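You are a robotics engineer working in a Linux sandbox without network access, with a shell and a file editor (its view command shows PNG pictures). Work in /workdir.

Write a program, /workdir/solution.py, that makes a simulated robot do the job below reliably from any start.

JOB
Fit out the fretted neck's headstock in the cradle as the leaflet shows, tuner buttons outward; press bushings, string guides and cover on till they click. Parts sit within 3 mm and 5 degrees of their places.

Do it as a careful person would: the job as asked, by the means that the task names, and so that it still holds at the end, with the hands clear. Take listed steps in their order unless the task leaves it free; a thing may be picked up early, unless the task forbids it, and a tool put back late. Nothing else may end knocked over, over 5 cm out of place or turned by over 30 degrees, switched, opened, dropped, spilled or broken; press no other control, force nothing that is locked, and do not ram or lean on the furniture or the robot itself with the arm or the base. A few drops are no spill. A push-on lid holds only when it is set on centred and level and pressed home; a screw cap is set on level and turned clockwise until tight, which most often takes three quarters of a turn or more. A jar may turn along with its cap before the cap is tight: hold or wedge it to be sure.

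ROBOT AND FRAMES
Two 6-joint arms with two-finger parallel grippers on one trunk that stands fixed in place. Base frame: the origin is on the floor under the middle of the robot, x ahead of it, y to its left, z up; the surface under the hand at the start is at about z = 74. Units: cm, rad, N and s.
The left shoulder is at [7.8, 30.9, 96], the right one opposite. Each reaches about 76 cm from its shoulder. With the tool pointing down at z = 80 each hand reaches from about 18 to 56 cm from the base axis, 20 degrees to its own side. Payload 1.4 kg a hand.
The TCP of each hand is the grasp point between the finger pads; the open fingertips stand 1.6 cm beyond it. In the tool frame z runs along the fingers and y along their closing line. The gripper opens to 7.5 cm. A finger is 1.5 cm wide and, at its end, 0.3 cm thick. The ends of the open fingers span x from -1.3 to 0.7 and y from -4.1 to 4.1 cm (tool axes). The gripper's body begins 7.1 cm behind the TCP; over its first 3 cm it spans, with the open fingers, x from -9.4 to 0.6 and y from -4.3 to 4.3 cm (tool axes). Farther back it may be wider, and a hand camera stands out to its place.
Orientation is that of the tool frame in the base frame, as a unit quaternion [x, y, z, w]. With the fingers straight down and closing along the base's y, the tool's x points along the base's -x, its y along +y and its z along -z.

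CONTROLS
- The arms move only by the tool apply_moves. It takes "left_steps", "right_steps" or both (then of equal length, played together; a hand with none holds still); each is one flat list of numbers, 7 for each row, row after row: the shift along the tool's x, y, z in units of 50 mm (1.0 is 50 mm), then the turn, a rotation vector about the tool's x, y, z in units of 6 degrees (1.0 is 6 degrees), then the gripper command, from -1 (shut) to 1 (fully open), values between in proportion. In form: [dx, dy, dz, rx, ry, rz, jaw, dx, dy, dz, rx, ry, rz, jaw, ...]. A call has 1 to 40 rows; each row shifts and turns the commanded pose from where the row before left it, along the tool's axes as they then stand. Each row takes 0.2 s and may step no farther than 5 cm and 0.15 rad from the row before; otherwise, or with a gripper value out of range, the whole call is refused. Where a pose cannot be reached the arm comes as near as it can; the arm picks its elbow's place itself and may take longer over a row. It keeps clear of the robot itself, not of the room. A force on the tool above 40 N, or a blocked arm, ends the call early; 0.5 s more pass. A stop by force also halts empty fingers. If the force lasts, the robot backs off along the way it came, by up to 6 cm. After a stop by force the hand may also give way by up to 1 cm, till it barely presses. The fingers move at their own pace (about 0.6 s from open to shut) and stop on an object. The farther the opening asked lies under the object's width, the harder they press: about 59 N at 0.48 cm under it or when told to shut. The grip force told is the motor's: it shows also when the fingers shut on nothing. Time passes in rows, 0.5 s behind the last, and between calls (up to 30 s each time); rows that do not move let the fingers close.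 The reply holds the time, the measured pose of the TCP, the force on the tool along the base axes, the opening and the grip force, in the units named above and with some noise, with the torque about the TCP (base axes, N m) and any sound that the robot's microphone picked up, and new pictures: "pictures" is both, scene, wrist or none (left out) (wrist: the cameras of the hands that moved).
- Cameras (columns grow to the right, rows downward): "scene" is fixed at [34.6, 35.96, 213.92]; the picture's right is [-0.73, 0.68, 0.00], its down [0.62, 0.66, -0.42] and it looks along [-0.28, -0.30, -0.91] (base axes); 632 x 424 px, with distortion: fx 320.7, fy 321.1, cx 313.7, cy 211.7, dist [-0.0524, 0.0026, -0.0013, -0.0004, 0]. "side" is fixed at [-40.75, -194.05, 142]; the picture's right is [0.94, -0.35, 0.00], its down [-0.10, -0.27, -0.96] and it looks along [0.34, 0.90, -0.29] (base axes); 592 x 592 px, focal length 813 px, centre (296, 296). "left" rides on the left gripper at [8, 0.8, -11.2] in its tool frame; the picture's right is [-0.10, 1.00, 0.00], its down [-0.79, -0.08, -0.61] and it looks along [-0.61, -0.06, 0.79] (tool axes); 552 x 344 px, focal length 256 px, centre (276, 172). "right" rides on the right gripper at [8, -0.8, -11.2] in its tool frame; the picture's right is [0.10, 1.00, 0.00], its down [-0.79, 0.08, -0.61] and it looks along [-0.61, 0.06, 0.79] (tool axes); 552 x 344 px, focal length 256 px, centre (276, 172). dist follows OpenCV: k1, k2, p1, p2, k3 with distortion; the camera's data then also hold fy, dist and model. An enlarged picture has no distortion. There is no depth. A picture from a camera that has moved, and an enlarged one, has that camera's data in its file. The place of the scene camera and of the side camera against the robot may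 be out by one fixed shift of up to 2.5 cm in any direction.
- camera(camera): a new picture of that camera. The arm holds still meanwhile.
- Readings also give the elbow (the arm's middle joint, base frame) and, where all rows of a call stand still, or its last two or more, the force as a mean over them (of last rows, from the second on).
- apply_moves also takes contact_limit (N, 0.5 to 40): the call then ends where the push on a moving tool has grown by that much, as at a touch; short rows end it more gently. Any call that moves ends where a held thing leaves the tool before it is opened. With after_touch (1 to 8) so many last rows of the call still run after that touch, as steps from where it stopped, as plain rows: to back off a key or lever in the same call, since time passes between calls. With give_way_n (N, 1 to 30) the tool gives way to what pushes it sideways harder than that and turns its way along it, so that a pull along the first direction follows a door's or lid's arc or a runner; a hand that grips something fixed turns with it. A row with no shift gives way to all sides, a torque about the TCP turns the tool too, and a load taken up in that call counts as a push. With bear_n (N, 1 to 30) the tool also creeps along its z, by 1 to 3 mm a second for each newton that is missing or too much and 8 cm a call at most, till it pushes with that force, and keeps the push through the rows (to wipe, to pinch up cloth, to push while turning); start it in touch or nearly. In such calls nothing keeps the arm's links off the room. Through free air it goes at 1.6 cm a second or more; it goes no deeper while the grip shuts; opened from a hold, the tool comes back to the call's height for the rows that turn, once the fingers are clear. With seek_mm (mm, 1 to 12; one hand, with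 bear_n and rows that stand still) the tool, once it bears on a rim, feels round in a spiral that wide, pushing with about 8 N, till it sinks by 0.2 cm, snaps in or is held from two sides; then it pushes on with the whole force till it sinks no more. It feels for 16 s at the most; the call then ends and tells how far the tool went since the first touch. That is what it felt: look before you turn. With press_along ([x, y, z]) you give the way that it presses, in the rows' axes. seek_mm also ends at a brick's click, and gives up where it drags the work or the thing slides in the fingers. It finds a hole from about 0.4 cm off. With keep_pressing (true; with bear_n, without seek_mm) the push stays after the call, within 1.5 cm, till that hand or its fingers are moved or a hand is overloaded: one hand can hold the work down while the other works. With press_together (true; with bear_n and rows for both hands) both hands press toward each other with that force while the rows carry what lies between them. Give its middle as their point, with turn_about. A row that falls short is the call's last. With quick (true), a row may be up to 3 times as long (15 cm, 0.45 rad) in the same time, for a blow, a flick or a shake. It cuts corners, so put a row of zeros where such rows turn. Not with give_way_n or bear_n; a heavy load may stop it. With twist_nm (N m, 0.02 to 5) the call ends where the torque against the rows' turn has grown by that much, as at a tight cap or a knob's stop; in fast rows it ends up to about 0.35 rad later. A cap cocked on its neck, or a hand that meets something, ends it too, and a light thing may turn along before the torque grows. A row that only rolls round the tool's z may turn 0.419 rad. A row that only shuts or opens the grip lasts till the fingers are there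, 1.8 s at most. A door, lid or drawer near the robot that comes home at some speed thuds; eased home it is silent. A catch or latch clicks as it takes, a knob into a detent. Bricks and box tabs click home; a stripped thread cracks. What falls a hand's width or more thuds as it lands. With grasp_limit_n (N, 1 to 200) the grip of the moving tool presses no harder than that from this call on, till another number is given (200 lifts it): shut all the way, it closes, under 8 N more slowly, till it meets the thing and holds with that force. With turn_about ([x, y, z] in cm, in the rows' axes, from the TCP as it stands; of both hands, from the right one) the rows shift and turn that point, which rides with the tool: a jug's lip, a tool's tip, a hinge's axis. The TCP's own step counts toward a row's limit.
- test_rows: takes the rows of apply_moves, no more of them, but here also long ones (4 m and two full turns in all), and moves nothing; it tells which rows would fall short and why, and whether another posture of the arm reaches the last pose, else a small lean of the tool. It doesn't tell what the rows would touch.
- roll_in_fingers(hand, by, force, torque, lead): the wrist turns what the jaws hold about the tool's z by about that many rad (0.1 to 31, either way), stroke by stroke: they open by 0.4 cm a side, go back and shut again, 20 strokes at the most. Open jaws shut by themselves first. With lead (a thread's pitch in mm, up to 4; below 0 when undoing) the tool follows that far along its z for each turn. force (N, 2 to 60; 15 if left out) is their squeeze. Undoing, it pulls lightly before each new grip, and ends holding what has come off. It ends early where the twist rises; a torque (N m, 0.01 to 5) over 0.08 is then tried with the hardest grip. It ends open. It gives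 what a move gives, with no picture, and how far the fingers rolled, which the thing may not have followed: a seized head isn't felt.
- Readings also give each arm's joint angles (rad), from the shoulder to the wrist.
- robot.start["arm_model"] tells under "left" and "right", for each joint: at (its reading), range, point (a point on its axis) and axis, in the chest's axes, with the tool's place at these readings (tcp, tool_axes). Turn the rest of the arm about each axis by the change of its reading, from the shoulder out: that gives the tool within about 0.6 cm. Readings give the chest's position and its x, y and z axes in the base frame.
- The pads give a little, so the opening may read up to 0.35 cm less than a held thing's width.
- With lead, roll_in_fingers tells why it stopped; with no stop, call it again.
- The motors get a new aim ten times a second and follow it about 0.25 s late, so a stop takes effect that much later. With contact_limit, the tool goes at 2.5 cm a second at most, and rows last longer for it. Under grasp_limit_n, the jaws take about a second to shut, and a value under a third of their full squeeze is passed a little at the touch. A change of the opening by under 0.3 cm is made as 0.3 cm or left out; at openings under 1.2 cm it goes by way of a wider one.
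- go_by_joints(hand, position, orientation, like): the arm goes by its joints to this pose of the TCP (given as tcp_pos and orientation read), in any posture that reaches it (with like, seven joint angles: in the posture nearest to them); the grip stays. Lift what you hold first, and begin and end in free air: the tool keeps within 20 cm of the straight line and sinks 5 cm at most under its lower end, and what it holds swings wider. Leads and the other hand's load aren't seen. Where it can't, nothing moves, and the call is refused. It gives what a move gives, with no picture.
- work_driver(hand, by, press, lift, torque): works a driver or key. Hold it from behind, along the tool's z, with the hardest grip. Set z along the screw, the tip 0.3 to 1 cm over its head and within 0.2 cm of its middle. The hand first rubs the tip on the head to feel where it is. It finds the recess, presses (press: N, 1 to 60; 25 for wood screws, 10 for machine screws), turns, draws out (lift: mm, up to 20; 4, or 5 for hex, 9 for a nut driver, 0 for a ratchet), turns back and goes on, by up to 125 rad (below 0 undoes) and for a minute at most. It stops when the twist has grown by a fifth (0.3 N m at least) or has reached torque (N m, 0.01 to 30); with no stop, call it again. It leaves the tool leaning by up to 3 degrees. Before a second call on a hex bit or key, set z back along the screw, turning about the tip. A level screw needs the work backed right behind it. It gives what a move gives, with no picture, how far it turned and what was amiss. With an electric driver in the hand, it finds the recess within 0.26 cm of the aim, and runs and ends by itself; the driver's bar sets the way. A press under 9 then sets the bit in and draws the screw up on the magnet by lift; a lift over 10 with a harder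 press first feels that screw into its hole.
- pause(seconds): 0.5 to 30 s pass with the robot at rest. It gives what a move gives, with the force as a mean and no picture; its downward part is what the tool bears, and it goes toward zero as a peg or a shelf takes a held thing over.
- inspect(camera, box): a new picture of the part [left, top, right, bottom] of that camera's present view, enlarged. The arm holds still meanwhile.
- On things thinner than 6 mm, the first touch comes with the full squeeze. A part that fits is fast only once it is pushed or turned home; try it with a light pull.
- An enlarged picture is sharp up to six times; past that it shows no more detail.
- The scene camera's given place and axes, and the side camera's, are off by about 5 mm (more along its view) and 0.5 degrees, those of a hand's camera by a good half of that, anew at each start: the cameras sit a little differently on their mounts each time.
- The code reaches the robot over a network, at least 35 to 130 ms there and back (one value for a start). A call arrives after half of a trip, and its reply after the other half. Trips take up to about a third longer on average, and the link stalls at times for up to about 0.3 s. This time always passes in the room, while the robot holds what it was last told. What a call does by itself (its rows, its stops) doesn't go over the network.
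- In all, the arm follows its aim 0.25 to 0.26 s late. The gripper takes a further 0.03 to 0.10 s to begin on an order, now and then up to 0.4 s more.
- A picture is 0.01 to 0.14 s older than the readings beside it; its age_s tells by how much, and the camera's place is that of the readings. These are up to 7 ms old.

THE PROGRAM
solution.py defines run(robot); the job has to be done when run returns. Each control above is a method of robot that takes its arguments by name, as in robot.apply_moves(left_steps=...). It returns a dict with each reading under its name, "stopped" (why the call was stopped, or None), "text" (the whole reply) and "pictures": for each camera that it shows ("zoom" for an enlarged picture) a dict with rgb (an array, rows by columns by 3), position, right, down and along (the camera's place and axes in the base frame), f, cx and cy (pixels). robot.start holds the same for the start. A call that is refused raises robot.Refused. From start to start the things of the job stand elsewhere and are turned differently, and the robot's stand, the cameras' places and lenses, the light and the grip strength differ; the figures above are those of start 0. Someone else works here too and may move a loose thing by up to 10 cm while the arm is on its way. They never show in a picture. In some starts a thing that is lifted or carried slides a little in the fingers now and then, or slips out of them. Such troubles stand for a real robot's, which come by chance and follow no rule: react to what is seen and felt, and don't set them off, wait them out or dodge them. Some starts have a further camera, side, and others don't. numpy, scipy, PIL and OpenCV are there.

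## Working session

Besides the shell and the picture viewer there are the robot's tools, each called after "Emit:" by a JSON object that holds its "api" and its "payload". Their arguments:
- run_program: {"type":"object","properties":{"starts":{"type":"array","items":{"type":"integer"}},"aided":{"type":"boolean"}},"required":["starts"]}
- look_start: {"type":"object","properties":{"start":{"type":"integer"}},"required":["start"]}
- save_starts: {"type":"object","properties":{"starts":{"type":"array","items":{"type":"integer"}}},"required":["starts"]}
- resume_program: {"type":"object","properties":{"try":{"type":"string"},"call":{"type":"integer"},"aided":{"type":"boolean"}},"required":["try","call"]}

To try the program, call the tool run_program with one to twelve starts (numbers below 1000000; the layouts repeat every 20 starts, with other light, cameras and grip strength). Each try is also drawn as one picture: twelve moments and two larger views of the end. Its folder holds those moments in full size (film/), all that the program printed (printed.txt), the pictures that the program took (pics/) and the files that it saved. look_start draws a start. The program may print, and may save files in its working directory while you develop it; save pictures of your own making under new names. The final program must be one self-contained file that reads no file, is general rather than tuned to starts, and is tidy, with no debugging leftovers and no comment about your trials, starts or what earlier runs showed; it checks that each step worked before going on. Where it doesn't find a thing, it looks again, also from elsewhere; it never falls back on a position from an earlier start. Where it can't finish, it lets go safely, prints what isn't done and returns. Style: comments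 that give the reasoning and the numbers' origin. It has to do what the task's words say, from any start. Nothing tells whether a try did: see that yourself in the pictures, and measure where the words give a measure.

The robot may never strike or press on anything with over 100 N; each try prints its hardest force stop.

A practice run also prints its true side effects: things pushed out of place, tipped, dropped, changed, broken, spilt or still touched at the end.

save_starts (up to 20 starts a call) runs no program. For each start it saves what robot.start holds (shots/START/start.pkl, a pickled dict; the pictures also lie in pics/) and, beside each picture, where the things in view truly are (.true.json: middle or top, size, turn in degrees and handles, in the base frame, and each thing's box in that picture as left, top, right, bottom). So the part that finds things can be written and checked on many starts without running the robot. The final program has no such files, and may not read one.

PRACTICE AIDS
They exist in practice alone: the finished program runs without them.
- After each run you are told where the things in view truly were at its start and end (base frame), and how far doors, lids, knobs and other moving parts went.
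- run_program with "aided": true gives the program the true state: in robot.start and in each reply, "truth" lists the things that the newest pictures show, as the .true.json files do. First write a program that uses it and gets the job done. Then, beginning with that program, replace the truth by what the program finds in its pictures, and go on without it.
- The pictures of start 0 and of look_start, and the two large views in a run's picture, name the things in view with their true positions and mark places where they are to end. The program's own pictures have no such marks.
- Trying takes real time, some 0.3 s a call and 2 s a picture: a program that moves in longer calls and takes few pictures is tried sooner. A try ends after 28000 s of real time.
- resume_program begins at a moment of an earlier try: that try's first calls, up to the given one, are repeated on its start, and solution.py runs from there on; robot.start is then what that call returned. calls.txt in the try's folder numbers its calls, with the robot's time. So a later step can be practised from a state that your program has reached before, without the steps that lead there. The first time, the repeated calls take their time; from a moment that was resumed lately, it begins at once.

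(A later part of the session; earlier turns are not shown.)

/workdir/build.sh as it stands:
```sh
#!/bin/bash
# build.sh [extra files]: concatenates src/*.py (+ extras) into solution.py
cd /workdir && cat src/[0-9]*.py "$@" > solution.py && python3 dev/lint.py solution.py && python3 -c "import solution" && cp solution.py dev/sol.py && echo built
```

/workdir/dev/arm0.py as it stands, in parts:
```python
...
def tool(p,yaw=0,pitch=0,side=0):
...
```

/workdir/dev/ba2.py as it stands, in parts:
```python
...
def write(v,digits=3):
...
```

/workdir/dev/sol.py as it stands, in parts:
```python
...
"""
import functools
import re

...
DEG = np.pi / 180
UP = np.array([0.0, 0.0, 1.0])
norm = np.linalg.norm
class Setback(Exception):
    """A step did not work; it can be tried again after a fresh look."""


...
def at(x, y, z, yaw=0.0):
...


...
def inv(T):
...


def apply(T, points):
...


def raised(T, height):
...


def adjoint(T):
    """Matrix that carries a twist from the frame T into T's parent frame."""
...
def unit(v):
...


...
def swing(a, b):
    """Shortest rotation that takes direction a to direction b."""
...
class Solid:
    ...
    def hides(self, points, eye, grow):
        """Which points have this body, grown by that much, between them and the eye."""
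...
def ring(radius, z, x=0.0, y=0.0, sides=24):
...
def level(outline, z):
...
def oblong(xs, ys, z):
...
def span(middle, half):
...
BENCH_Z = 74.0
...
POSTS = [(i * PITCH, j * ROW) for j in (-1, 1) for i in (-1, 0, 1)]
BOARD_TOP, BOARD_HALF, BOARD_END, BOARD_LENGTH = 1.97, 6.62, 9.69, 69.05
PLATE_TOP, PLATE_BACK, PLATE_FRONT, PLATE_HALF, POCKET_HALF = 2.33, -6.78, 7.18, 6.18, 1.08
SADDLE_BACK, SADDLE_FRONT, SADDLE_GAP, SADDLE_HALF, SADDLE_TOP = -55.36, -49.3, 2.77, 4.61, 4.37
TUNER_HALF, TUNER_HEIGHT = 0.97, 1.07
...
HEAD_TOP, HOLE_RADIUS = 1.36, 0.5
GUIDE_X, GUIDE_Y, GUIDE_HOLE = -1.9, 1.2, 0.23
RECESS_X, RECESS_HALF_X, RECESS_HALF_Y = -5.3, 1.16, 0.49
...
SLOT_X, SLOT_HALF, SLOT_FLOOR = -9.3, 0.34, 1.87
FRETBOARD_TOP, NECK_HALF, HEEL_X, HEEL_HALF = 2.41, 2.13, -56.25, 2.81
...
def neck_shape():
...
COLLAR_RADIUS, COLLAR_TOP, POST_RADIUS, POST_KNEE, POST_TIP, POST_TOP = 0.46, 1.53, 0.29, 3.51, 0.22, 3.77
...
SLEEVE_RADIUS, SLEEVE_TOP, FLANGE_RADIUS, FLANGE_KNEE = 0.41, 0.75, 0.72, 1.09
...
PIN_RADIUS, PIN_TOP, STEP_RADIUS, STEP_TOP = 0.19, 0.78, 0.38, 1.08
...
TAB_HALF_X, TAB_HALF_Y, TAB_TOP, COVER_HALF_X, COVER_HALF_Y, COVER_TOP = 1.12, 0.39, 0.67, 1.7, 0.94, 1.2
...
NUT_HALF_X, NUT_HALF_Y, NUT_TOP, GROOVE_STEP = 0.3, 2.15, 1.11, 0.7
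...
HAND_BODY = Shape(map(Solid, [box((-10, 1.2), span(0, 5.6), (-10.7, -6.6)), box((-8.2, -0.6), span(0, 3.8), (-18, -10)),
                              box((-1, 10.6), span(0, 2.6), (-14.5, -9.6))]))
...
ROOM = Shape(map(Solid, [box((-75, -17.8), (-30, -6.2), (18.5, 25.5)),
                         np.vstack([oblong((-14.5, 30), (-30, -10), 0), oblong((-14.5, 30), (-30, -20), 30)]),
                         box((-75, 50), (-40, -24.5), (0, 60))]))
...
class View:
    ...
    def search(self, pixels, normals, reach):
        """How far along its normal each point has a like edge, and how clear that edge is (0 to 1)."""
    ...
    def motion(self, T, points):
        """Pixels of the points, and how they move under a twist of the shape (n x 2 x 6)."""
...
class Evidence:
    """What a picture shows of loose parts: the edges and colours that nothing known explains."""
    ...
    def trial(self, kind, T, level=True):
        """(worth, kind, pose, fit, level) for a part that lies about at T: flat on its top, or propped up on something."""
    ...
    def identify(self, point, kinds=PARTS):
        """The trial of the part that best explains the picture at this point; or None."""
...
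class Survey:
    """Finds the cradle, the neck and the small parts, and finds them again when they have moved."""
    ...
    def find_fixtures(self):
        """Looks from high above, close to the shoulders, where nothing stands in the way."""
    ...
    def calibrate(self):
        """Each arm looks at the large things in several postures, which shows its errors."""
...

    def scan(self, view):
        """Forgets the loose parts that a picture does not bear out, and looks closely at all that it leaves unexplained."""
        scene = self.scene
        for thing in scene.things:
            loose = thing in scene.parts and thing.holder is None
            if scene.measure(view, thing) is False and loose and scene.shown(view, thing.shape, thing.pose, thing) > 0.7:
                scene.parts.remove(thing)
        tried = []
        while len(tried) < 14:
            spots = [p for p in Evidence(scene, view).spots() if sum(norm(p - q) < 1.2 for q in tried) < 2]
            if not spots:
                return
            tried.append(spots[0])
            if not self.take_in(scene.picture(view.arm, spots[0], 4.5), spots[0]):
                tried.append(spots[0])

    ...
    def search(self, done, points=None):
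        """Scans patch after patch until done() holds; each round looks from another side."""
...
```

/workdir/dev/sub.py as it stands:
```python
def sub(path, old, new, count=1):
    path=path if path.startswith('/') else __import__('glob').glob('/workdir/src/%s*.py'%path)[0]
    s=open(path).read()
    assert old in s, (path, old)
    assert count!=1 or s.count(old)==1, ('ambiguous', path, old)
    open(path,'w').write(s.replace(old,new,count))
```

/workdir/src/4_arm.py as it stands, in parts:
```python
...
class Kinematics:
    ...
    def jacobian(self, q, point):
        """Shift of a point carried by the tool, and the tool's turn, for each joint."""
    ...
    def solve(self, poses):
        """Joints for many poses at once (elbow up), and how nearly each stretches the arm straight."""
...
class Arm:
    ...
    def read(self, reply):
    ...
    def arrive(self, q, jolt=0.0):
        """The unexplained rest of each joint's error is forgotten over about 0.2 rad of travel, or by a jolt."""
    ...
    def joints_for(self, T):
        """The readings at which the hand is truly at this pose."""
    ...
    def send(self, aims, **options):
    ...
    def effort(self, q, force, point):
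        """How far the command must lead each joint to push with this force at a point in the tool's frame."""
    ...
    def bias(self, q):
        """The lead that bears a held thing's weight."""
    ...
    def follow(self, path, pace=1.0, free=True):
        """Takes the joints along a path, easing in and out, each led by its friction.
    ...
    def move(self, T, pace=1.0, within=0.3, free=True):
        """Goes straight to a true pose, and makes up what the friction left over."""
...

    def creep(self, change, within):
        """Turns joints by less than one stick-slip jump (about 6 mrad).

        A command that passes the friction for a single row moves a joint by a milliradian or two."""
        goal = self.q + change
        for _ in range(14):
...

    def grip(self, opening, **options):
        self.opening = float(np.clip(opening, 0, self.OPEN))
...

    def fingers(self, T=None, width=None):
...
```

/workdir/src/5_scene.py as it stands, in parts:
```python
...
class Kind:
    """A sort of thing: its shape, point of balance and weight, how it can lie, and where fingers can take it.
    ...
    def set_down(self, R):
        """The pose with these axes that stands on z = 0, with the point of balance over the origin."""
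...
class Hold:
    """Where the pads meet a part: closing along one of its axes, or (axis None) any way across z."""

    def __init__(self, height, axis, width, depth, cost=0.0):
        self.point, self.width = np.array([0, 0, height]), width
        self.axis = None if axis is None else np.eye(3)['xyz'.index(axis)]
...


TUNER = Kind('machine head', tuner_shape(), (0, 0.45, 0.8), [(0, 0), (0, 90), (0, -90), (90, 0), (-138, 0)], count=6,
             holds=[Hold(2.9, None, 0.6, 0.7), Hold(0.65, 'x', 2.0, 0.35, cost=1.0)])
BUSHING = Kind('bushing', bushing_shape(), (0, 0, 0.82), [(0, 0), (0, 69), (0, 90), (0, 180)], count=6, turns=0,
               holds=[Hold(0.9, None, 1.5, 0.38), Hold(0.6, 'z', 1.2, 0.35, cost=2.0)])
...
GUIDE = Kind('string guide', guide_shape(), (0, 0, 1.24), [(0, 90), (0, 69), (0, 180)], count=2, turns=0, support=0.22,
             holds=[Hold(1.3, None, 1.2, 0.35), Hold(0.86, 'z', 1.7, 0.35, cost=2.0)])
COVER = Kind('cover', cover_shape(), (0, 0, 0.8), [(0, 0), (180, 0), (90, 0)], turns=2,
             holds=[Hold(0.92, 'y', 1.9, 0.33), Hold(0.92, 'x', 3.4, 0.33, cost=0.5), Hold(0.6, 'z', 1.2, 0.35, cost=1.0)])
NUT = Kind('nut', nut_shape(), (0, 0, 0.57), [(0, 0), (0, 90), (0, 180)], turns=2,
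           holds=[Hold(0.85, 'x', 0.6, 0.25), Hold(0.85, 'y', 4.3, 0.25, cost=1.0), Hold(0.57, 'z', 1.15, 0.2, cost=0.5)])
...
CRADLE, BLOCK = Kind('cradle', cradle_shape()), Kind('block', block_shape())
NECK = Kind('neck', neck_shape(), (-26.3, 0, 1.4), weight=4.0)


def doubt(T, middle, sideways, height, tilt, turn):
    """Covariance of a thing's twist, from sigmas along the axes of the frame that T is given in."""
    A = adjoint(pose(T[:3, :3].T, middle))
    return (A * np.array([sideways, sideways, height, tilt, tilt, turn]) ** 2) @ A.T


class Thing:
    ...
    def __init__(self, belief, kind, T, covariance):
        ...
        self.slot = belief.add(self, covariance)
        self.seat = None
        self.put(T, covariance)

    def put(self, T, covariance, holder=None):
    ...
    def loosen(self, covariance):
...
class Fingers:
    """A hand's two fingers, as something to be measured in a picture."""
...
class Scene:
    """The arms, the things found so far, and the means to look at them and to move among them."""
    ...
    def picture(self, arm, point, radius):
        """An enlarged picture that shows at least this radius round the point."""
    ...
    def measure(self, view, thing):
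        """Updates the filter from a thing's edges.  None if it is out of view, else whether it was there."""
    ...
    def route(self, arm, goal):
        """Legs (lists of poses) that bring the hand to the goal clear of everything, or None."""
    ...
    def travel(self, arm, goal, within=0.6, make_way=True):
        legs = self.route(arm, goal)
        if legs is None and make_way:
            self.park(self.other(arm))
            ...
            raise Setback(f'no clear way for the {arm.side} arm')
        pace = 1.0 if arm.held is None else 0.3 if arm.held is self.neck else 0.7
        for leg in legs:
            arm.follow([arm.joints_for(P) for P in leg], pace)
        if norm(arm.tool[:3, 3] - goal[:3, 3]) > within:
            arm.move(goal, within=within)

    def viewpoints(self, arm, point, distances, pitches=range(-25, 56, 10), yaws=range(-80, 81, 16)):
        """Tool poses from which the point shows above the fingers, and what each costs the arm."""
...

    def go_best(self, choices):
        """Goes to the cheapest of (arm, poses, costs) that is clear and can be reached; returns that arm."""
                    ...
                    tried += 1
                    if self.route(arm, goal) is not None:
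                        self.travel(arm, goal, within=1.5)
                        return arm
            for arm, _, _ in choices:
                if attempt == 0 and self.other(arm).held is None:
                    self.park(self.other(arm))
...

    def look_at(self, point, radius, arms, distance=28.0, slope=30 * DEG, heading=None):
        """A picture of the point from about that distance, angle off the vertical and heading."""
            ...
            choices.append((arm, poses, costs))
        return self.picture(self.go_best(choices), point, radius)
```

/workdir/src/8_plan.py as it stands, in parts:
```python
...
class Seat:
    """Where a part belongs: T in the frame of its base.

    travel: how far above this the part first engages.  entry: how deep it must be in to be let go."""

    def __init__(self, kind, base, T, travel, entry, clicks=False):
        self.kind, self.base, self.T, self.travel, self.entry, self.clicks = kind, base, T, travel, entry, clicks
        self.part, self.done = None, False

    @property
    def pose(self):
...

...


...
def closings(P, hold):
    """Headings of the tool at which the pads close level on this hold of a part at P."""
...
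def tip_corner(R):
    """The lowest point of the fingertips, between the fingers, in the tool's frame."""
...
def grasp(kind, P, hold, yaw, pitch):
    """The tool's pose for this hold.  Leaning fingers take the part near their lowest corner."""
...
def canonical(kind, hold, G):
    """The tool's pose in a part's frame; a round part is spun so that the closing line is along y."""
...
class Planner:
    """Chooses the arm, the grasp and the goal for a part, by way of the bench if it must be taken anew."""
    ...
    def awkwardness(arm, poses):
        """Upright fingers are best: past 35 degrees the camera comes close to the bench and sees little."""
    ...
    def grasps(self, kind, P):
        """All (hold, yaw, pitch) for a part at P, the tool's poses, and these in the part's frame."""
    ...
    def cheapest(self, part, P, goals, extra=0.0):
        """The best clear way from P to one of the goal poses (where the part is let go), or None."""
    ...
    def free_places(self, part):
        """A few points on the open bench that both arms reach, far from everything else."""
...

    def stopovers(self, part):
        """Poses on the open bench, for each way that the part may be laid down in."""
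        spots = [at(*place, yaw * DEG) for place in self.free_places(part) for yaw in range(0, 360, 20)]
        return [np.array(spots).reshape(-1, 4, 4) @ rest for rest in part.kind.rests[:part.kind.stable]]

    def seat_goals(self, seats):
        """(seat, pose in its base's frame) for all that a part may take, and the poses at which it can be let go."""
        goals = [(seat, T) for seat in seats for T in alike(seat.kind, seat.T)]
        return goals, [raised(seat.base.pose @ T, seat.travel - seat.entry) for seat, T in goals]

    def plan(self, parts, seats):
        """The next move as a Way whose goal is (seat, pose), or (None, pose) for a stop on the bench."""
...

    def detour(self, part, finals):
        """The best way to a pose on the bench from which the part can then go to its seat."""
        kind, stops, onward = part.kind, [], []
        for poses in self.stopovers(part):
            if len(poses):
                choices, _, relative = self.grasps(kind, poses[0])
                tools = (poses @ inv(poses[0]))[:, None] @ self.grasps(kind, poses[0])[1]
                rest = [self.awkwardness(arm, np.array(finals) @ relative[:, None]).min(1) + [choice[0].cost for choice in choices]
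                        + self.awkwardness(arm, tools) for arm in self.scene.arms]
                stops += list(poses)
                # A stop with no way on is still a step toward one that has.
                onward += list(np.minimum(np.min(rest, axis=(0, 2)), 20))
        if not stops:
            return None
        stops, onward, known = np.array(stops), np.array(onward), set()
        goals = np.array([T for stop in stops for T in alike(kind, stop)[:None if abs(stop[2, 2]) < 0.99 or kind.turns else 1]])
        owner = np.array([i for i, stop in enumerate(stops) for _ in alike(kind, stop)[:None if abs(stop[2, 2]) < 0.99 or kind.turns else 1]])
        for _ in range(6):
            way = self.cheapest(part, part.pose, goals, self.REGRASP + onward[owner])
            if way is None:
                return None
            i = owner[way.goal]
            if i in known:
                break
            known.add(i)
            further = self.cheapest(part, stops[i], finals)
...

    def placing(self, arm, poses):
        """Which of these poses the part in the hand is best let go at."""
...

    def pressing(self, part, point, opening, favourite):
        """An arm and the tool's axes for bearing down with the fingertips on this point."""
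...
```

```bash
cd /workdir/dev && python3 - <<'EOF'
from sub import sub
sub('1','import functools\n','import collections\nimport functools\n')
s=open('/workdir/src/4_arm.py').read()
i=s.index('    def creep('); j=s.index('    def grip(')
s=s[:i]+'''    def motion(self, points):
        """How points in the tool's frame move for each joint's turn (n x 3 x 6)."""
        return np.array([self.kin.jacobian(self.true_q, point)[:3] for point in apply(self.tool, points)])

    def correction(self, T, points):
        """Turns of the shoulder and the wrist that best bring these points to where they are with the tool at T."""
        J = self.motion(points).reshape(-1, 6) * [0, 1, 0, 1, 1, 1]
        miss = (apply(T, points) - apply(self.tool, points)).ravel()
        return np.linalg.solve(J.T @ J + 0.1 * np.eye(6), J.T @ miss)

    def toward(self, T):
        return self.joints_for(T) - self.joints_for(self.tool)

    def creep(self, change, points, within):
        """Turns joints by less than one stick-slip jump (about 6 mrad), till the points are within that many cm.

        A command that passes the friction for a single row moves a joint by a milliradian or two."""
        goal = self.q + change
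        within = np.maximum(within / np.maximum(norm(self.motion(points), axis=1).max(0), 1), 0.0006)
        active = abs(change) > within
        for _ in range(12):
            left = goal - self.q
            active &= abs(left) > within
            if not active.any():
                break
            rest, before = self.q + self.bias(self.q) + self.centre, self.q
            height = self.pulse * (self.ahead - self.behind) / 2 + 1.5 * np.minimum(abs(left), 0.015)
            self.send([rest + active * np.sign(left) * height, rest])
            share = (self.q - before) / np.where(active, left, 1)
            self.pulse += active * np.select([share < 0.3, share < 0.6, share > 1.3], [0.2, 0.05, -0.2], 0)
            self.pulse = np.clip(self.pulse, 0.6, 3.5)

    def push(self, change, force, point, wiggle=0.0):
        """Turns the joints by this much, bearing down with up to that force if something resists.

        If it still resists, the wrist can circle by a few mrad (wiggle) to find the way in."""
        goal = self.q + change
        moving = np.sign(change) * (abs(change) > 0.001)
        edge = self.bias(goal) + np.select([moving > 0, moving < 0], [self.ahead, self.behind], self.centre)
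        lead = self.effort(goal, -force * UP, point)
        arrived = lambda: (goal - self.q) @ change < 0.2 * change @ change
        self.send(np.linspace(self.q, goal, 5)[[1, 2, 3, 4, 4]] + edge)
        for share in (0.3, 0.6, 1.0):
            if not arrived():
                self.send([goal + edge + share * lead] * 2)
        if wiggle and not arrived():
            middle = np.where([0, 0, 0, 1, 1, 0], self.q + self.bias(goal) + self.centre + lead, self.aim)
            band, phases = (self.ahead - self.behind) / 2, np.arange(1, 29) * 2 * np.pi / 7
            self.send([middle + (band + wiggle * np.sin(a / 8)) * [0, 0, 0, np.cos(a), np.sin(a), 0] for a in phases] + [middle])
        self.relax()

    def bear(self, force, point):
        """Presses straight down with a point of the tool that rests on something."""
        lead = self.effort(self.q, -force * UP, point)
        end = self.q + self.centre + lead + np.clip(lead, -self.FRICTION, self.FRICTION)
        self.send(np.linspace(self.aim, end, 4)[[1, 2, 3, 3]])
        self.arrive(self.q, jolt=0.3)

    def relax(self):
        """Brings the command back amid the friction band, where no joint is driven."""
        end = self.q + self.bias(self.q) + self.centre
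        self.send(np.linspace(self.aim, end, 3 + int(abs(end - self.aim).max() / 0.06))[1:])

'''+s[j:]
open('/workdir/src/4_arm.py','w').write(s)
sub('5','''def doubt(T, middle, sideways, height, tilt, turn):
    """Covariance of a thing's twist, from sigmas along the axes of the frame that T is given in."""
    A = adjoint(pose(T[:3, :3].T, middle))
    return (A * np.array([sideways, sideways, height, tilt, tilt, turn]) ** 2) @ A.T
''','''def scatter(T, middle, sigmas):
    """Covariance of a thing's twist, from sigmas along and about the axes of the frame that T is given in."""
    A = adjoint(pose(T[:3, :3].T, middle))
    return (A * np.square(sigmas)) @ A.T


def doubt(T, middle, sideways, height, tilt, turn):
    return scatter(T, middle, [sideways, sideways, height, tilt, tilt, turn])
''')
sub('5','''NECK = Kind('neck', neck_shape(), (-26.3, 0, 1.4), weight=4.0)''','''NECK = Kind('neck', neck_shape(), (-26.3, 0, 1.4), weight=4.0, holds=[Hold(1.7, 'y', 4.75, 1.1, along=-26.3)])''')
sub('5','''depth, cost=0.0):
        self.point, self.width = np.array([0, 0, height]), width''','''depth, cost=0.0, along=0.0):
        self.point, self.width = np.array([along, 0, height]), width''')
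sub('5','''        self.seat = None
''','''        self.hold = None
''')
sub('5','''    def go_best(self, choices):''','''    def go_best(self, choices, make_way=True):''')
sub('5','''                    if self.route(arm, goal) is not None:
                        self.travel(arm, goal, within=1.5)
                        return arm
            for arm, _, _ in choices:
                if attempt == 0 and self.other(arm).held is None:''','''                    if (legs := self.route(arm, goal)) is not None:
                        self.take(arm, legs)
                        return arm
            for arm, _, _ in choices:
                if attempt == 0 and make_way and self.other(arm).held is None:''')
sub('5','''        pace = 1.0 if arm.held is None else 0.3 if arm.held is self.neck else 0.7
        for leg in legs:
            arm.follow([arm.joints_for(P) for P in leg], pace)
        if norm(arm.tool[:3, 3] - goal[:3, 3]) > within:
            arm.move(goal, within=within)
''','''        self.take(arm, legs)
        if norm(arm.tool[:3, 3] - goal[:3, 3]) > within:
            arm.move(goal, within=within)

    def take(self, arm, legs):
        pace = 1.0 if arm.held is None else 0.3 if arm.held is self.neck else 0.7
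        for leg in legs:
            arm.follow([arm.joints_for(P) for P in leg], pace)
''')
sub('5','''        if legs is None and make_way:''','''        if legs is None and make_way and self.other(arm).held is None:''')
sub('7','''    def scan(self, view):''','''    def confirm(self, arm, part, closely=False):
        """Measures a part between the fingers that are about to take it, and makes sure that it is still there."""
        scene, point = self.scene, part.place
        if part is scene.neck:                        # its sides look the same all along: the other hand checks the headstock
            views = [scene.watching(scene.other(arm), apply(part.pose, UP), 9), scene.picture(arm, point, 8)]
        else:
            views = [scene.picture(arm, point, 4.5 if closely else max(2.6, part.shape.radius + 0.5))]
        if closely:
            part.loosen(doubt(part.T, part.kind.balance, 0.15, 0.02, 0.3 * DEG, 2 * DEG / part.shape.radius))
        for view in views:
            for thing in [Fingers(view.arm)] + scene.things:
                if thing is not part and norm(apply(thing.pose, thing.shape.middle) - point) < thing.shape.radius + 6:
                    scene.measure(view, thing)
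            there = scene.measure(view, part)
            if closely and part is not scene.neck:
                evidence = Evidence(scene, view, part)
                other = evidence.identify(point)
                there = there and not (other and other[0] > 1.15 * evidence.trial(part.kind, part.pose)[0] + 1)
            if not there:
                if part is not scene.neck:
                    scene.parts.remove(part)
                raise Setback(f'the {part.kind.name} is not where it was', point)

    def scan(self, view):''')
sub('1','''    """A step did not work; it can be tried again after a fresh look."""
''','''    """A step did not work; it can be tried again after a fresh look, at the given place if there is one."""

    def __init__(self, reason, place=None):
        super().__init__(reason)
        self.place = place
''')
s=open('/workdir/src/5_scene.py').read()
s+='''
    def in_sight(self, arm, point):
        """Whether a point shows well within a hand's picture, above its fingers."""
        x, y, z = apply(inv(arm.camera), point)
        return 12 < z < 50 and abs(x) < 0.8 * z and -0.55 * z < y < -0.05 * z

    def watching(self, arm, point, radius):
        """A picture of the point, from where the hand is if that will do."""
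        if self.in_sight(arm, point):
            return self.picture(arm, point, radius)
        return self.look_at(point, radius, [arm], 32, 40 * DEG, make_way=False)
'''
s=s.replace("slope=30 * DEG, heading=None):","slope=30 * DEG, heading=None, make_way=True):").replace("self.go_best(choices), point","self.go_best(choices, make_way), point")
open('/workdir/src/5_scene.py','w').write(s)

sub('8','''    travel: how far above this the part first engages.  entry: how deep it must be in to be let go."""

    def __init__(self, kind, base, T, travel, entry, clicks=False):
        self.kind, self.base, self.T, self.travel, self.entry, self.clicks = kind, base, T, travel, entry, clicks
''','''    travel: how far above this the part first engages.  entry: how deep it must be in to be let go.
    marks: the points of the part that have to be lined up, and within: how closely."""

    def __init__(self, kind, base, T, travel, entry, marks=((0, 0),), within=0.02, clicks=False):
        self.kind, self.base, self.T, self.travel, self.entry = kind, base, T, travel, entry
        self.marks, self.within, self.clicks = level(marks, 0), within, clicks
''')
s=open('/workdir/src/8_plan.py').read()
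i=s.index('    def stopovers('); j=s.index('    def seat_goals(')
s=s[:i]+'''    def stopovers(self, part):
        """Poses on the open bench (rests x spots) that the part can be laid down in."""
        spots = np.array([at(*place, yaw * DEG) for place in self.free_places(part) for yaw in range(0, 360, 20)])
        if not len(spots):
            raise Setback('no room on the bench')
        return spots @ np.array(part.kind.rests or [part.kind.set_down(np.eye(3))])[:, None]

'''+s[j:]
i=s.index('    def detour('); j=s.index('    def placing(')
s=s[:i]+'''    def detour(self, part, finals):
        """The best way to a pose on the bench from which the part can then go to its seat."""
        kind, stops, onward = part.kind, self.stopovers(part), []
        for rank, poses in enumerate(stops):
            choices, tools, relative = self.grasps(kind, poses[0])
            tools = (poses @ inv(poses[0]))[:, None] @ tools
            costs = [self.awkwardness(arm, tools) + self.awkwardness(arm, np.array(finals) @ relative[:, None]).min(1)
                     + [choice[0].cost for choice in choices] for arm in self.scene.arms]
            # A stop with no way on is still a step toward one that has.
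            onward += list(np.minimum(np.min(costs, axis=(0, 2)), 20) + 0.2 * rank)
        stops, onward = stops.reshape(-1, 4, 4), np.array(onward)
        goals = np.concatenate([stops] if kind.turns == 1 else [stops, stops @ at(0, 0, 0, np.pi)])
        for _ in range(6):
            way = self.cheapest(part, part.pose, goals, self.REGRASP + np.resize(onward, len(goals)))
            if way is None:
                return None
            i = way.goal % len(stops)
            further = self.cheapest(part, stops[i], finals)
            actual = min(further.cost if further else np.inf, 20)
            surprise, onward[i] = actual - onward[i], actual
            if surprise < 4:
                break
        return way._replace(cost=way.cost + surprise, goal=(None, goals[way.goal]))

'''+s[j:]
open('/workdir/src/8_plan.py','w').write(s)
EOF
cat > ../src/9a_hands.py <<'EOF'


# --------------------------------------------------------------------------------- handling

def slip(part, shift, turn):
    """Covariance for a held part that has slid between the pads, which keep it from moving across them."""
    turn = turn * min(1, 5 / part.shape.radius)
    return scatter(part.T, part.hold.point, [shift, shift / 5, shift, turn / 3, turn, turn / 3])


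def rise(part, T):
    """How far a part's top stands above the fingertips when the tool is at T."""
    return apply(part.pose, part.shape.corners)[:, 2].max() - apply(T, tip_corner(T))[2]


class Hands:
    """Takes parts up, sets them down, and fits and presses them under the eyes of both cameras."""

    def __init__(self, scene, survey, planner):
        self.scene, self.survey, self.planner = scene, survey, planner

    # --- taking and leaving

    def pick(self, way):
        scene, arm, part, hold = self.scene, way.arm, way.part, way.hold

        def target():
            yaws = closings(part.pose, hold)
            if not len(yaws):
                raise Setback(f'the {part.kind.name} lies otherwise than it seemed')
            return grasp(part.kind, part.pose, hold, yaws[np.cos(yaws - way.yaw).argmax()], way.pitch)
        arm.grip(way.opening)
        scene.travel(arm, raised(target(), rise(part, target()) + 3))
        self.survey.confirm(arm, part, closely=True)
        arm.move(raised(target(), rise(part, target()) + 0.4), within=0.2)
        self.survey.confirm(arm, part)
        arm.move(target(), free=False)
        for _ in range(3):
            self.survey.confirm(arm, part)
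            pads = apply(inv(target()) @ part.pose, [hold.point])
            miss = (apply(target(), pads) - apply(arm.tool, pads))[0]
            if abs(miss[2]) < 0.07 and norm(miss[:2]) < 0.13:
                break
            arm.creep(arm.correction(target(), pads), pads, 0.04)
        arm.grip(0)
        if not hold.width - 0.55 < arm.width < hold.width + 0.35:
            arm.grip(way.opening)
            raise Setback(f'the fingers missed the {part.kind.name}', part.place)
        # The pads have centred the part and squared it up.
        T = inv(arm.tool) @ part.pose
        axis, onto = (T[:3, 2], [1, 0, 1]) if hold.axis is None else (T[:3, :3] @ hold.axis, [0, 1, 0])
        R = swing(axis, axis * onto) @ T[:3, :3]
        T = inv(canonical(part.kind, hold, inv(pose(R, apply(T, hold.point) * [1, 0, 1] - R @ hold.point))))
        part.hold, arm.held = hold, part
        part.put(T, np.zeros((6, 6)), arm)
        part.loosen(slip(part, 0.15, 5 * DEG))
        arm.move(raised(arm.tool, 1.5), pace=0.5, free=False)
        self.check_held(arm)

    def check_held(self, arm, view=None):
        """Measures how the part sits in the fingers, allowing for it to have slid there."""
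        scene, part = self.scene, arm.held
        if view is None and part is scene.neck:
            view = scene.watching(scene.other(arm), apply(part.pose, UP), 10)
        view = view or scene.picture(arm, part.place, part.shape.radius + 1)
        for shift, turn in ((0.015, 0.4 * DEG), (0.15, 5 * DEG), (0.4, 15 * DEG)):
            part.loosen(slip(part, shift, turn))
            if scene.measure(view, part) is not False:
                return
        raise Setback(f'the {part.kind.name} is not in the fingers as it was', part.place)

    def let_go(self, arm, base=None):
        """Opens the fingers just enough, and lifts them clear of the part."""
        part, arm.held = arm.held, None
        T = inv(base.pose) @ part.pose if base else part.pose
        part.put(T, doubt(T, np.zeros(3), 0.1, 0.15, *[4 * DEG / max(part.shape.radius, 2)] * 2), base)
        arm.grip(arm.width + 0.9)
        arm.move(raised(arm.tool, rise(part, arm.tool) + 1.5), pace=0.7, free=False)

    def put_down(self, arm, P):
        """Sets the held part on the bench at P."""
        part = arm.held
        self.scene.travel(arm, raised(P, 2.0) @ inv(part.T), within=0.3)
        self.check_held(arm)
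        arm.move(raised(P, 0.35) @ inv(part.T), pace=0.5, within=0.2)
        arm.push(arm.toward(raised(arm.tool, P[2, 3] - part.pose[2, 3] - 0.25)), 0.5, apply(part.T, part.kind.balance))
        P = pose(P[:3, :3], np.r_[part.pose[:2, 3], P[2, 3]])
        self.let_go(arm)
        part.put(P, doubt(P, part.kind.balance, 0.3, 0.04, 2 * DEG, 5 * DEG))

    # --- fitting

    def watch(self, worker, marks):
        """Brings the other hand's camera to where it sees these points from a new side."""
        scene, point = self.scene, marks.mean(0)
        arm = scene.other(worker)
        poses, costs = scene.viewpoints(arm, point, (25, 30, 36, 43), range(-25, 66, 10))
        poses, costs = np.concatenate([poses, [arm.tool]]), np.r_[0.5 * costs + 1, 0 if scene.in_sight(arm, point) else np.inf]
        eyes = (poses @ arm.lens)[:, :3, 3]
        distance = norm(point - eyes, axis=1)
        rays = (point - eyes) / distance[:, None]
        parallax = np.arccos(abs(rays @ unit(point - worker.camera[:3, 3])))
        costs += 6 * np.maximum(60 * DEG - parallax, 0) + 3 * abs(np.arccos(-rays[:, 2]) - 55 * DEG) + 0.08 * distance
        screens = worker.fingers() + [(HAND_BODY, worker.tool), (ROOM, scene.cradle.T)]
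        screens += [(t.shape, t.pose) for t in scene.parts if t is not worker.held and 1 < norm((t.place - point)[:2]) < 9]
        for mark in marks:
            hidden = np.zeros(len(eyes), bool)
            for shape, T in screens:
                local, eye = apply(inv(T), eyes), apply(inv(T), mark)
                for solid in shape.solids:
                    hidden |= solid.hides(local, eye, -0.05)
            costs += 6 * hidden / len(marks)
        scene.go_best([(arm, poses, costs)], make_way=False)

    def observe(self, worker, seat, part, both=True):
        """The cameras measure the part against its seat.  Returns how many of them saw it there."""
        scene, count = self.scene, 0
        for arm in (worker, scene.other(worker))[:1 + both]:
            middle, radius = (apply(seat.pose, seat.travel * UP) + apply(part.pose, UP)) / 2, max(2.6, part.shape.radius + 0.5)
            if part is scene.neck:
                middle, radius = (part.place, 12) if arm is worker else (middle, 6.5)
            view = scene.picture(arm, middle, radius)
            if scene.measure(view, seat.base) is False:
                arm.arrive(arm.q, jolt=1.0)
                scene.measure(view, seat.base)
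            for other in scene.parts:
                if other is not part and other.holder and norm((other.place - middle)[:2]) < radius - 1:
                    scene.measure(view, other)
            if part is arm.held or part is worker.held is scene.neck:
                self.check_held(worker, view)
                count += 1
            else:
                count += bool(scene.measure(view, part))
        return count

    def aim(self, arm, target, marks, within, look):
        """Lines the tool up so that the shoulder alone, turning on, takes it to target().

        The joints stick and slip by millimetres; with one joint moving, that can't put the tool off sideways."""
        for attempt in range(6):
            look()
            change, J = arm.correction(target(), marks()), arm.motion(marks())
            drop = -J[:, 2, 1].mean() * change[1]
            aside = norm(J[:, :2] @ (change * [1, 0, 1, 1, 1, 1]), axis=1).mean()
            if aside < within * (1 + 0.2 * attempt) and drop > 0.05:
                return
            change[1] *= 1 - np.clip(drop, 0.15, 0.5) / drop
            arm.creep(change, marks(), 0.6 * within)

    def insert(self, arm, seat, goal):
        """Brings the held part into its seat and lets it go; goal is its pose on the seat's base."""
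        scene, part = self.scene, arm.held
        marks = lambda: apply(part.T, seat.marks)
        above = lambda height: raised(seat.base.pose @ goal, height) @ inv(part.T)
        depth = lambda: seat.travel - seat.miss(part)[1]

        def push(change, force, wiggle):
            arm.push(change, force, marks().mean(0), wiggle)
            part.loosen(slip(part, 0.05, 2 * DEG))
            self.observe(arm, seat, part)
        scene.travel(arm, above(seat.travel + 1.3), within=0.4)
        self.watch(arm, apply(part.pose, ring(min(part.shape.radius, 3) / 2, 0.3, sides=8)))
        self.observe(arm, seat, part)
        for attempt in range(4):
            arm.move(above(seat.travel + 0.35), pace=0.5, within=0.2)
            self.aim(arm, lambda: above(seat.travel - 0.03), marks, seat.within, lambda: self.observe(arm, seat, part))
            for wiggle in (0, 0.008, 0.016):
                if depth() < 0.15:
                    push(arm.correction(above(seat.travel - 0.3), marks()) * [0, 1, 0, 0, 0, 0], 2.0, wiggle)
            if depth() >= 0.15:
                break
            arm.move(raised(arm.tool, 0.7), pace=0.5, free=False)
        else:
            raise Setback(f'the {part.kind.name} did not go in')
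        wiggle = 0.0
        while depth() < seat.entry - 0.06 and wiggle < 0.02:
            before = depth()
            push(arm.toward(above(max(seat.travel - before - 0.9, -0.1))), 4.0, wiggle)
            wiggle += 0.008 * (depth() < before + 0.1)
        self.let_go(arm, seat.base)
        seat.part = part

    def press(self, seat, favourite):
        """Bears down on a part that stands in its seat, harder and harder, till it clicks.  Returns the arm."""
        scene, part = self.scene, seat.part
        top = part.shape.corners[:, 2].max() * UP
        opening = 2 * POST_RADIUS + 0.25 if part.kind is BUSHING else 0.0          # astride the post
        arm, R = self.planner.pressing(part, apply(seat.pose, top), opening, favourite)
        corner = tip_corner(R)
        above = lambda height: pose(R, apply(part.pose, top) + height * UP - R @ corner)
        post = max(seat.travel - seat.miss(part)[1] - top[2], 0.0)
        arm.grip(opening)
        scene.travel(arm, above(post + 1.2), within=0.4)
        self.watch(arm, apply(part.pose, ring(0.6, top[2] - 0.3, sides=8)))

        def look():
            scene.measure(scene.picture(arm, apply(arm.tool, corner), 2.6), Fingers(arm))
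            self.observe(arm, seat, part, both=False)
        self.observe(arm, seat, part)
        arm.move(above(post + 0.35), pace=0.5, within=0.2)
        self.aim(arm, lambda: above(post), lambda: [corner], 0.04, look)
        arm.push(arm.correction(above(post - 0.2), [corner]) * [0, 1, 0, 0, 0, 0], 1.0, corner)
        arm.push(arm.toward(raised(arm.tool, apply(part.pose, top)[2] - apply(arm.tool, corner)[2] - 0.3)), 2.0, corner)
        arm.heard = ''
        for force in (8, 14, 20, 26, 32):
            arm.bear(force, corner)
            if 'click' in arm.heard:
                break
        arm.relax()
        seat.clicked = 'click' in arm.heard
        T = raised(part.T, -seat.miss(part)[1] * (1 if seat.clicked else 0.5))
        part.put(T, doubt(T, part.kind.balance, 0.05, 0.08 if seat.clicked else 0.3, 2 * DEG, 2 * DEG), seat.base)
        arm.move(raised(arm.tool, 3), pace=0.7, free=False)
        return arm
EOF
sed -i 's/self.part, self.done = None, False/self.part, self.clicked, self.done = None, False, False/' ../src/8_plan.py
cat > ../src/9b_job.py <<'EOF'


# ---------------------------------------------------------------------------------- the job

class Job:
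    """The leaflet's steps, in its order."""

    ORDER = [TUNER, NECK, BUSHING, GUIDE, COVER, NUT]

    def __init__(self, robot):
        self.scene = Scene(robot)
        self.survey, self.planner = Survey(self.scene), Planner(self.scene)
        self.hands = Hands(self.scene, self.survey, self.planner)
        self.seats, self.worker = [], self.scene.arms[0]

    def prepare(self):
        scene, survey = self.scene, self.survey
        survey.find_fixtures()
        survey.calibrate()
        survey.search(lambda: False)
        cradle, neck = scene.cradle, scene.neck
        pocket, posts = PLATE_TOP - BOARD_TOP, POST_TOP - TUNER_HEIGHT
        corners = oblong(span(0, TUNER_HALF), span(0, TUNER_HALF), 0)[:, :2]
        # A machine head's button points along its y, so that the far row is turned by half a turn.
        self.seats = [Seat(TUNER, cradle, at(x, y, BOARD_TOP, np.pi * (y < 0)), pocket, pocket, corners, 0.03) for x, y in POSTS]
        self.seats.append(Seat(NECK, cradle, at(0, 0, BOARD_TOP + TUNER_HEIGHT), posts, posts, POSTS + [(SADDLE_FRONT, 0)], 0.07))
        self.seats += [Seat(BUSHING, neck, at(x, y, HEAD_TOP - SLEEVE_TOP), posts - HEAD_TOP + SLEEVE_TOP, 1.0, clicks=True)
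                       for x, y in POSTS]
        self.seats += [Seat(GUIDE, neck, at(GUIDE_X, y, HEAD_TOP - PIN_TOP), PIN_TOP, 0.45, clicks=True) for y in span(0, GUIDE_Y)]
        self.seats.append(Seat(COVER, neck, at(RECESS_X, 0, HEAD_TOP - TAB_TOP), TAB_TOP, 0.4,
                               [(x, 0) for x in span(0, TAB_HALF_X)], clicks=True))
        slot = FRETBOARD_TOP - SLOT_FLOOR
        self.seats.append(Seat(NUT, neck, at(SLOT_X, 0, SLOT_FLOOR), slot, slot, [(0, y) for y in span(0, NUT_HALF_Y)]))

    def loose(self, kind):
        return [thing for thing in self.scene.things if thing.kind is kind and thing.holder is None]

    def complete(self, kind):
        """Fills all the seats of one kind, trying again after setbacks."""
        seats = [seat for seat in self.seats if seat.kind is kind]
        for _ in range(5 * len(seats) + 10):
            left = [seat for seat in seats if not seat.done]
            if not left:
                return
            try:
                self.advance(kind, left)
                self.planner.whim = 0.0
            except (Setback, self.scene.robot.Refused) as setback:
                print('Trying again:', setback)
                self.planner.whim += 1.0
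                self.recover(getattr(setback, 'place', None))
        raise Setback(f'the {kind.name} step failed again and again')

    def advance(self, kind, seats):
        """One move: presses a part that waits for it, or brings a part to its seat or a step nearer."""
        hands, planner = self.hands, self.planner
        for seat in seats:
            if seat.part:
                if seat.clicks:
                    self.worker = hands.press(seat, self.worker)
                return self.check(seat)
        if not self.survey.search(lambda: self.loose(kind)):
            raise Setback(f'no {kind.name} is to be seen')
        way = planner.plan(self.loose(kind), seats)
        arm = self.worker = way.arm
        hands.pick(way)
        seat, goal = way.goal
        if seat is None:
            return hands.put_down(arm, goal)
        goals, poses = planner.seat_goals(seats)
        seat, goal = goals[planner.placing(arm, poses)]
        hands.insert(arm, seat, goal)
        self.check(seat)

    def check(self, seat):
        """Looks whether the part is home; if it is not even in its seat, it counts as loose again."""
        part = seat.part
        seen = self.hands.observe(self.worker, seat, part)
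        sideways, height, tilt, turn = seat.miss(part)
        # The job allows 3 mm and 5 degrees; a part that is truly home is well within that.
        if seen and sideways < 0.22 and abs(height) < 0.15 and max(tilt, turn) < 4 * DEG and (seat.clicked or not seat.clicks):
            seat.done = True
        elif not (seen and seat.clicks and sideways < 0.25 and height < seat.travel - 0.1 and tilt < 15 * DEG):
            seat.part = None
            part.put(part.pose, doubt(part.pose, part.kind.balance, 0.3, 0.1, 2 * DEG, 2 * DEG))
            if not seen and part is not self.scene.neck:
                self.scene.parts.remove(part)
            raise Setback(f'the {part.kind.name} is not in its seat', part.place)

    def recover(self, place):
        """Frees both hands, and looks again at the place where something was amiss."""
        scene = self.scene
        for arm in scene.arms:
            arm.relax()
            if arm.held and arm.width < arm.held.hold.width - 0.55:
                place = arm.held.place
                if arm.held is not scene.neck:
                    scene.parts.remove(arm.held)
                arm.held.put(arm.held.pose, np.zeros((6, 6)))
                arm.held = None
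            if arm.tool[2, 3] < BENCH_Z + 9:
                arm.move(raised(arm.tool, 2.5), pace=0.5, free=False)
            if arm.held:
                stops = self.planner.stopovers(arm.held).reshape(-1, 4, 4)
                self.hands.put_down(arm, stops[self.planner.placing(arm, stops)])
        if place is not None:
            self.survey.scan(scene.look_at(np.r_[place[:2], BENCH_Z + 1], 12, scene.arms, 34, 20 * DEG))


def run(robot):
    job = Job(robot)
    job.prepare()
    for kind in job.ORDER:
        job.complete(kind)
EOF
cd .. && ./build.sh
```

```text
built
```

```bash
cd /workdir && ls && wc -l src/*.py
```

```text
an.py
an2.py
ba0.py
ba1.pkl
ba1.py
body.py
build.sh
cams0.pkl
dev
em.py
lay.py
meas.py
mont.py
pics
rect.py
runs
shots
solution.py
src
start0
tri.py
v
   104 src/1_maths.py
   280 src/2_shapes.py
   246 src/3_vision.py
   348 src/4_arm.py
   362 src/5_scene.py
   158 src/6_evidence.py
   179 src/7_survey.py
   210 src/8_plan.py
   214 src/9a_hands.py
   114 src/9b_job.py
  2215 total
```

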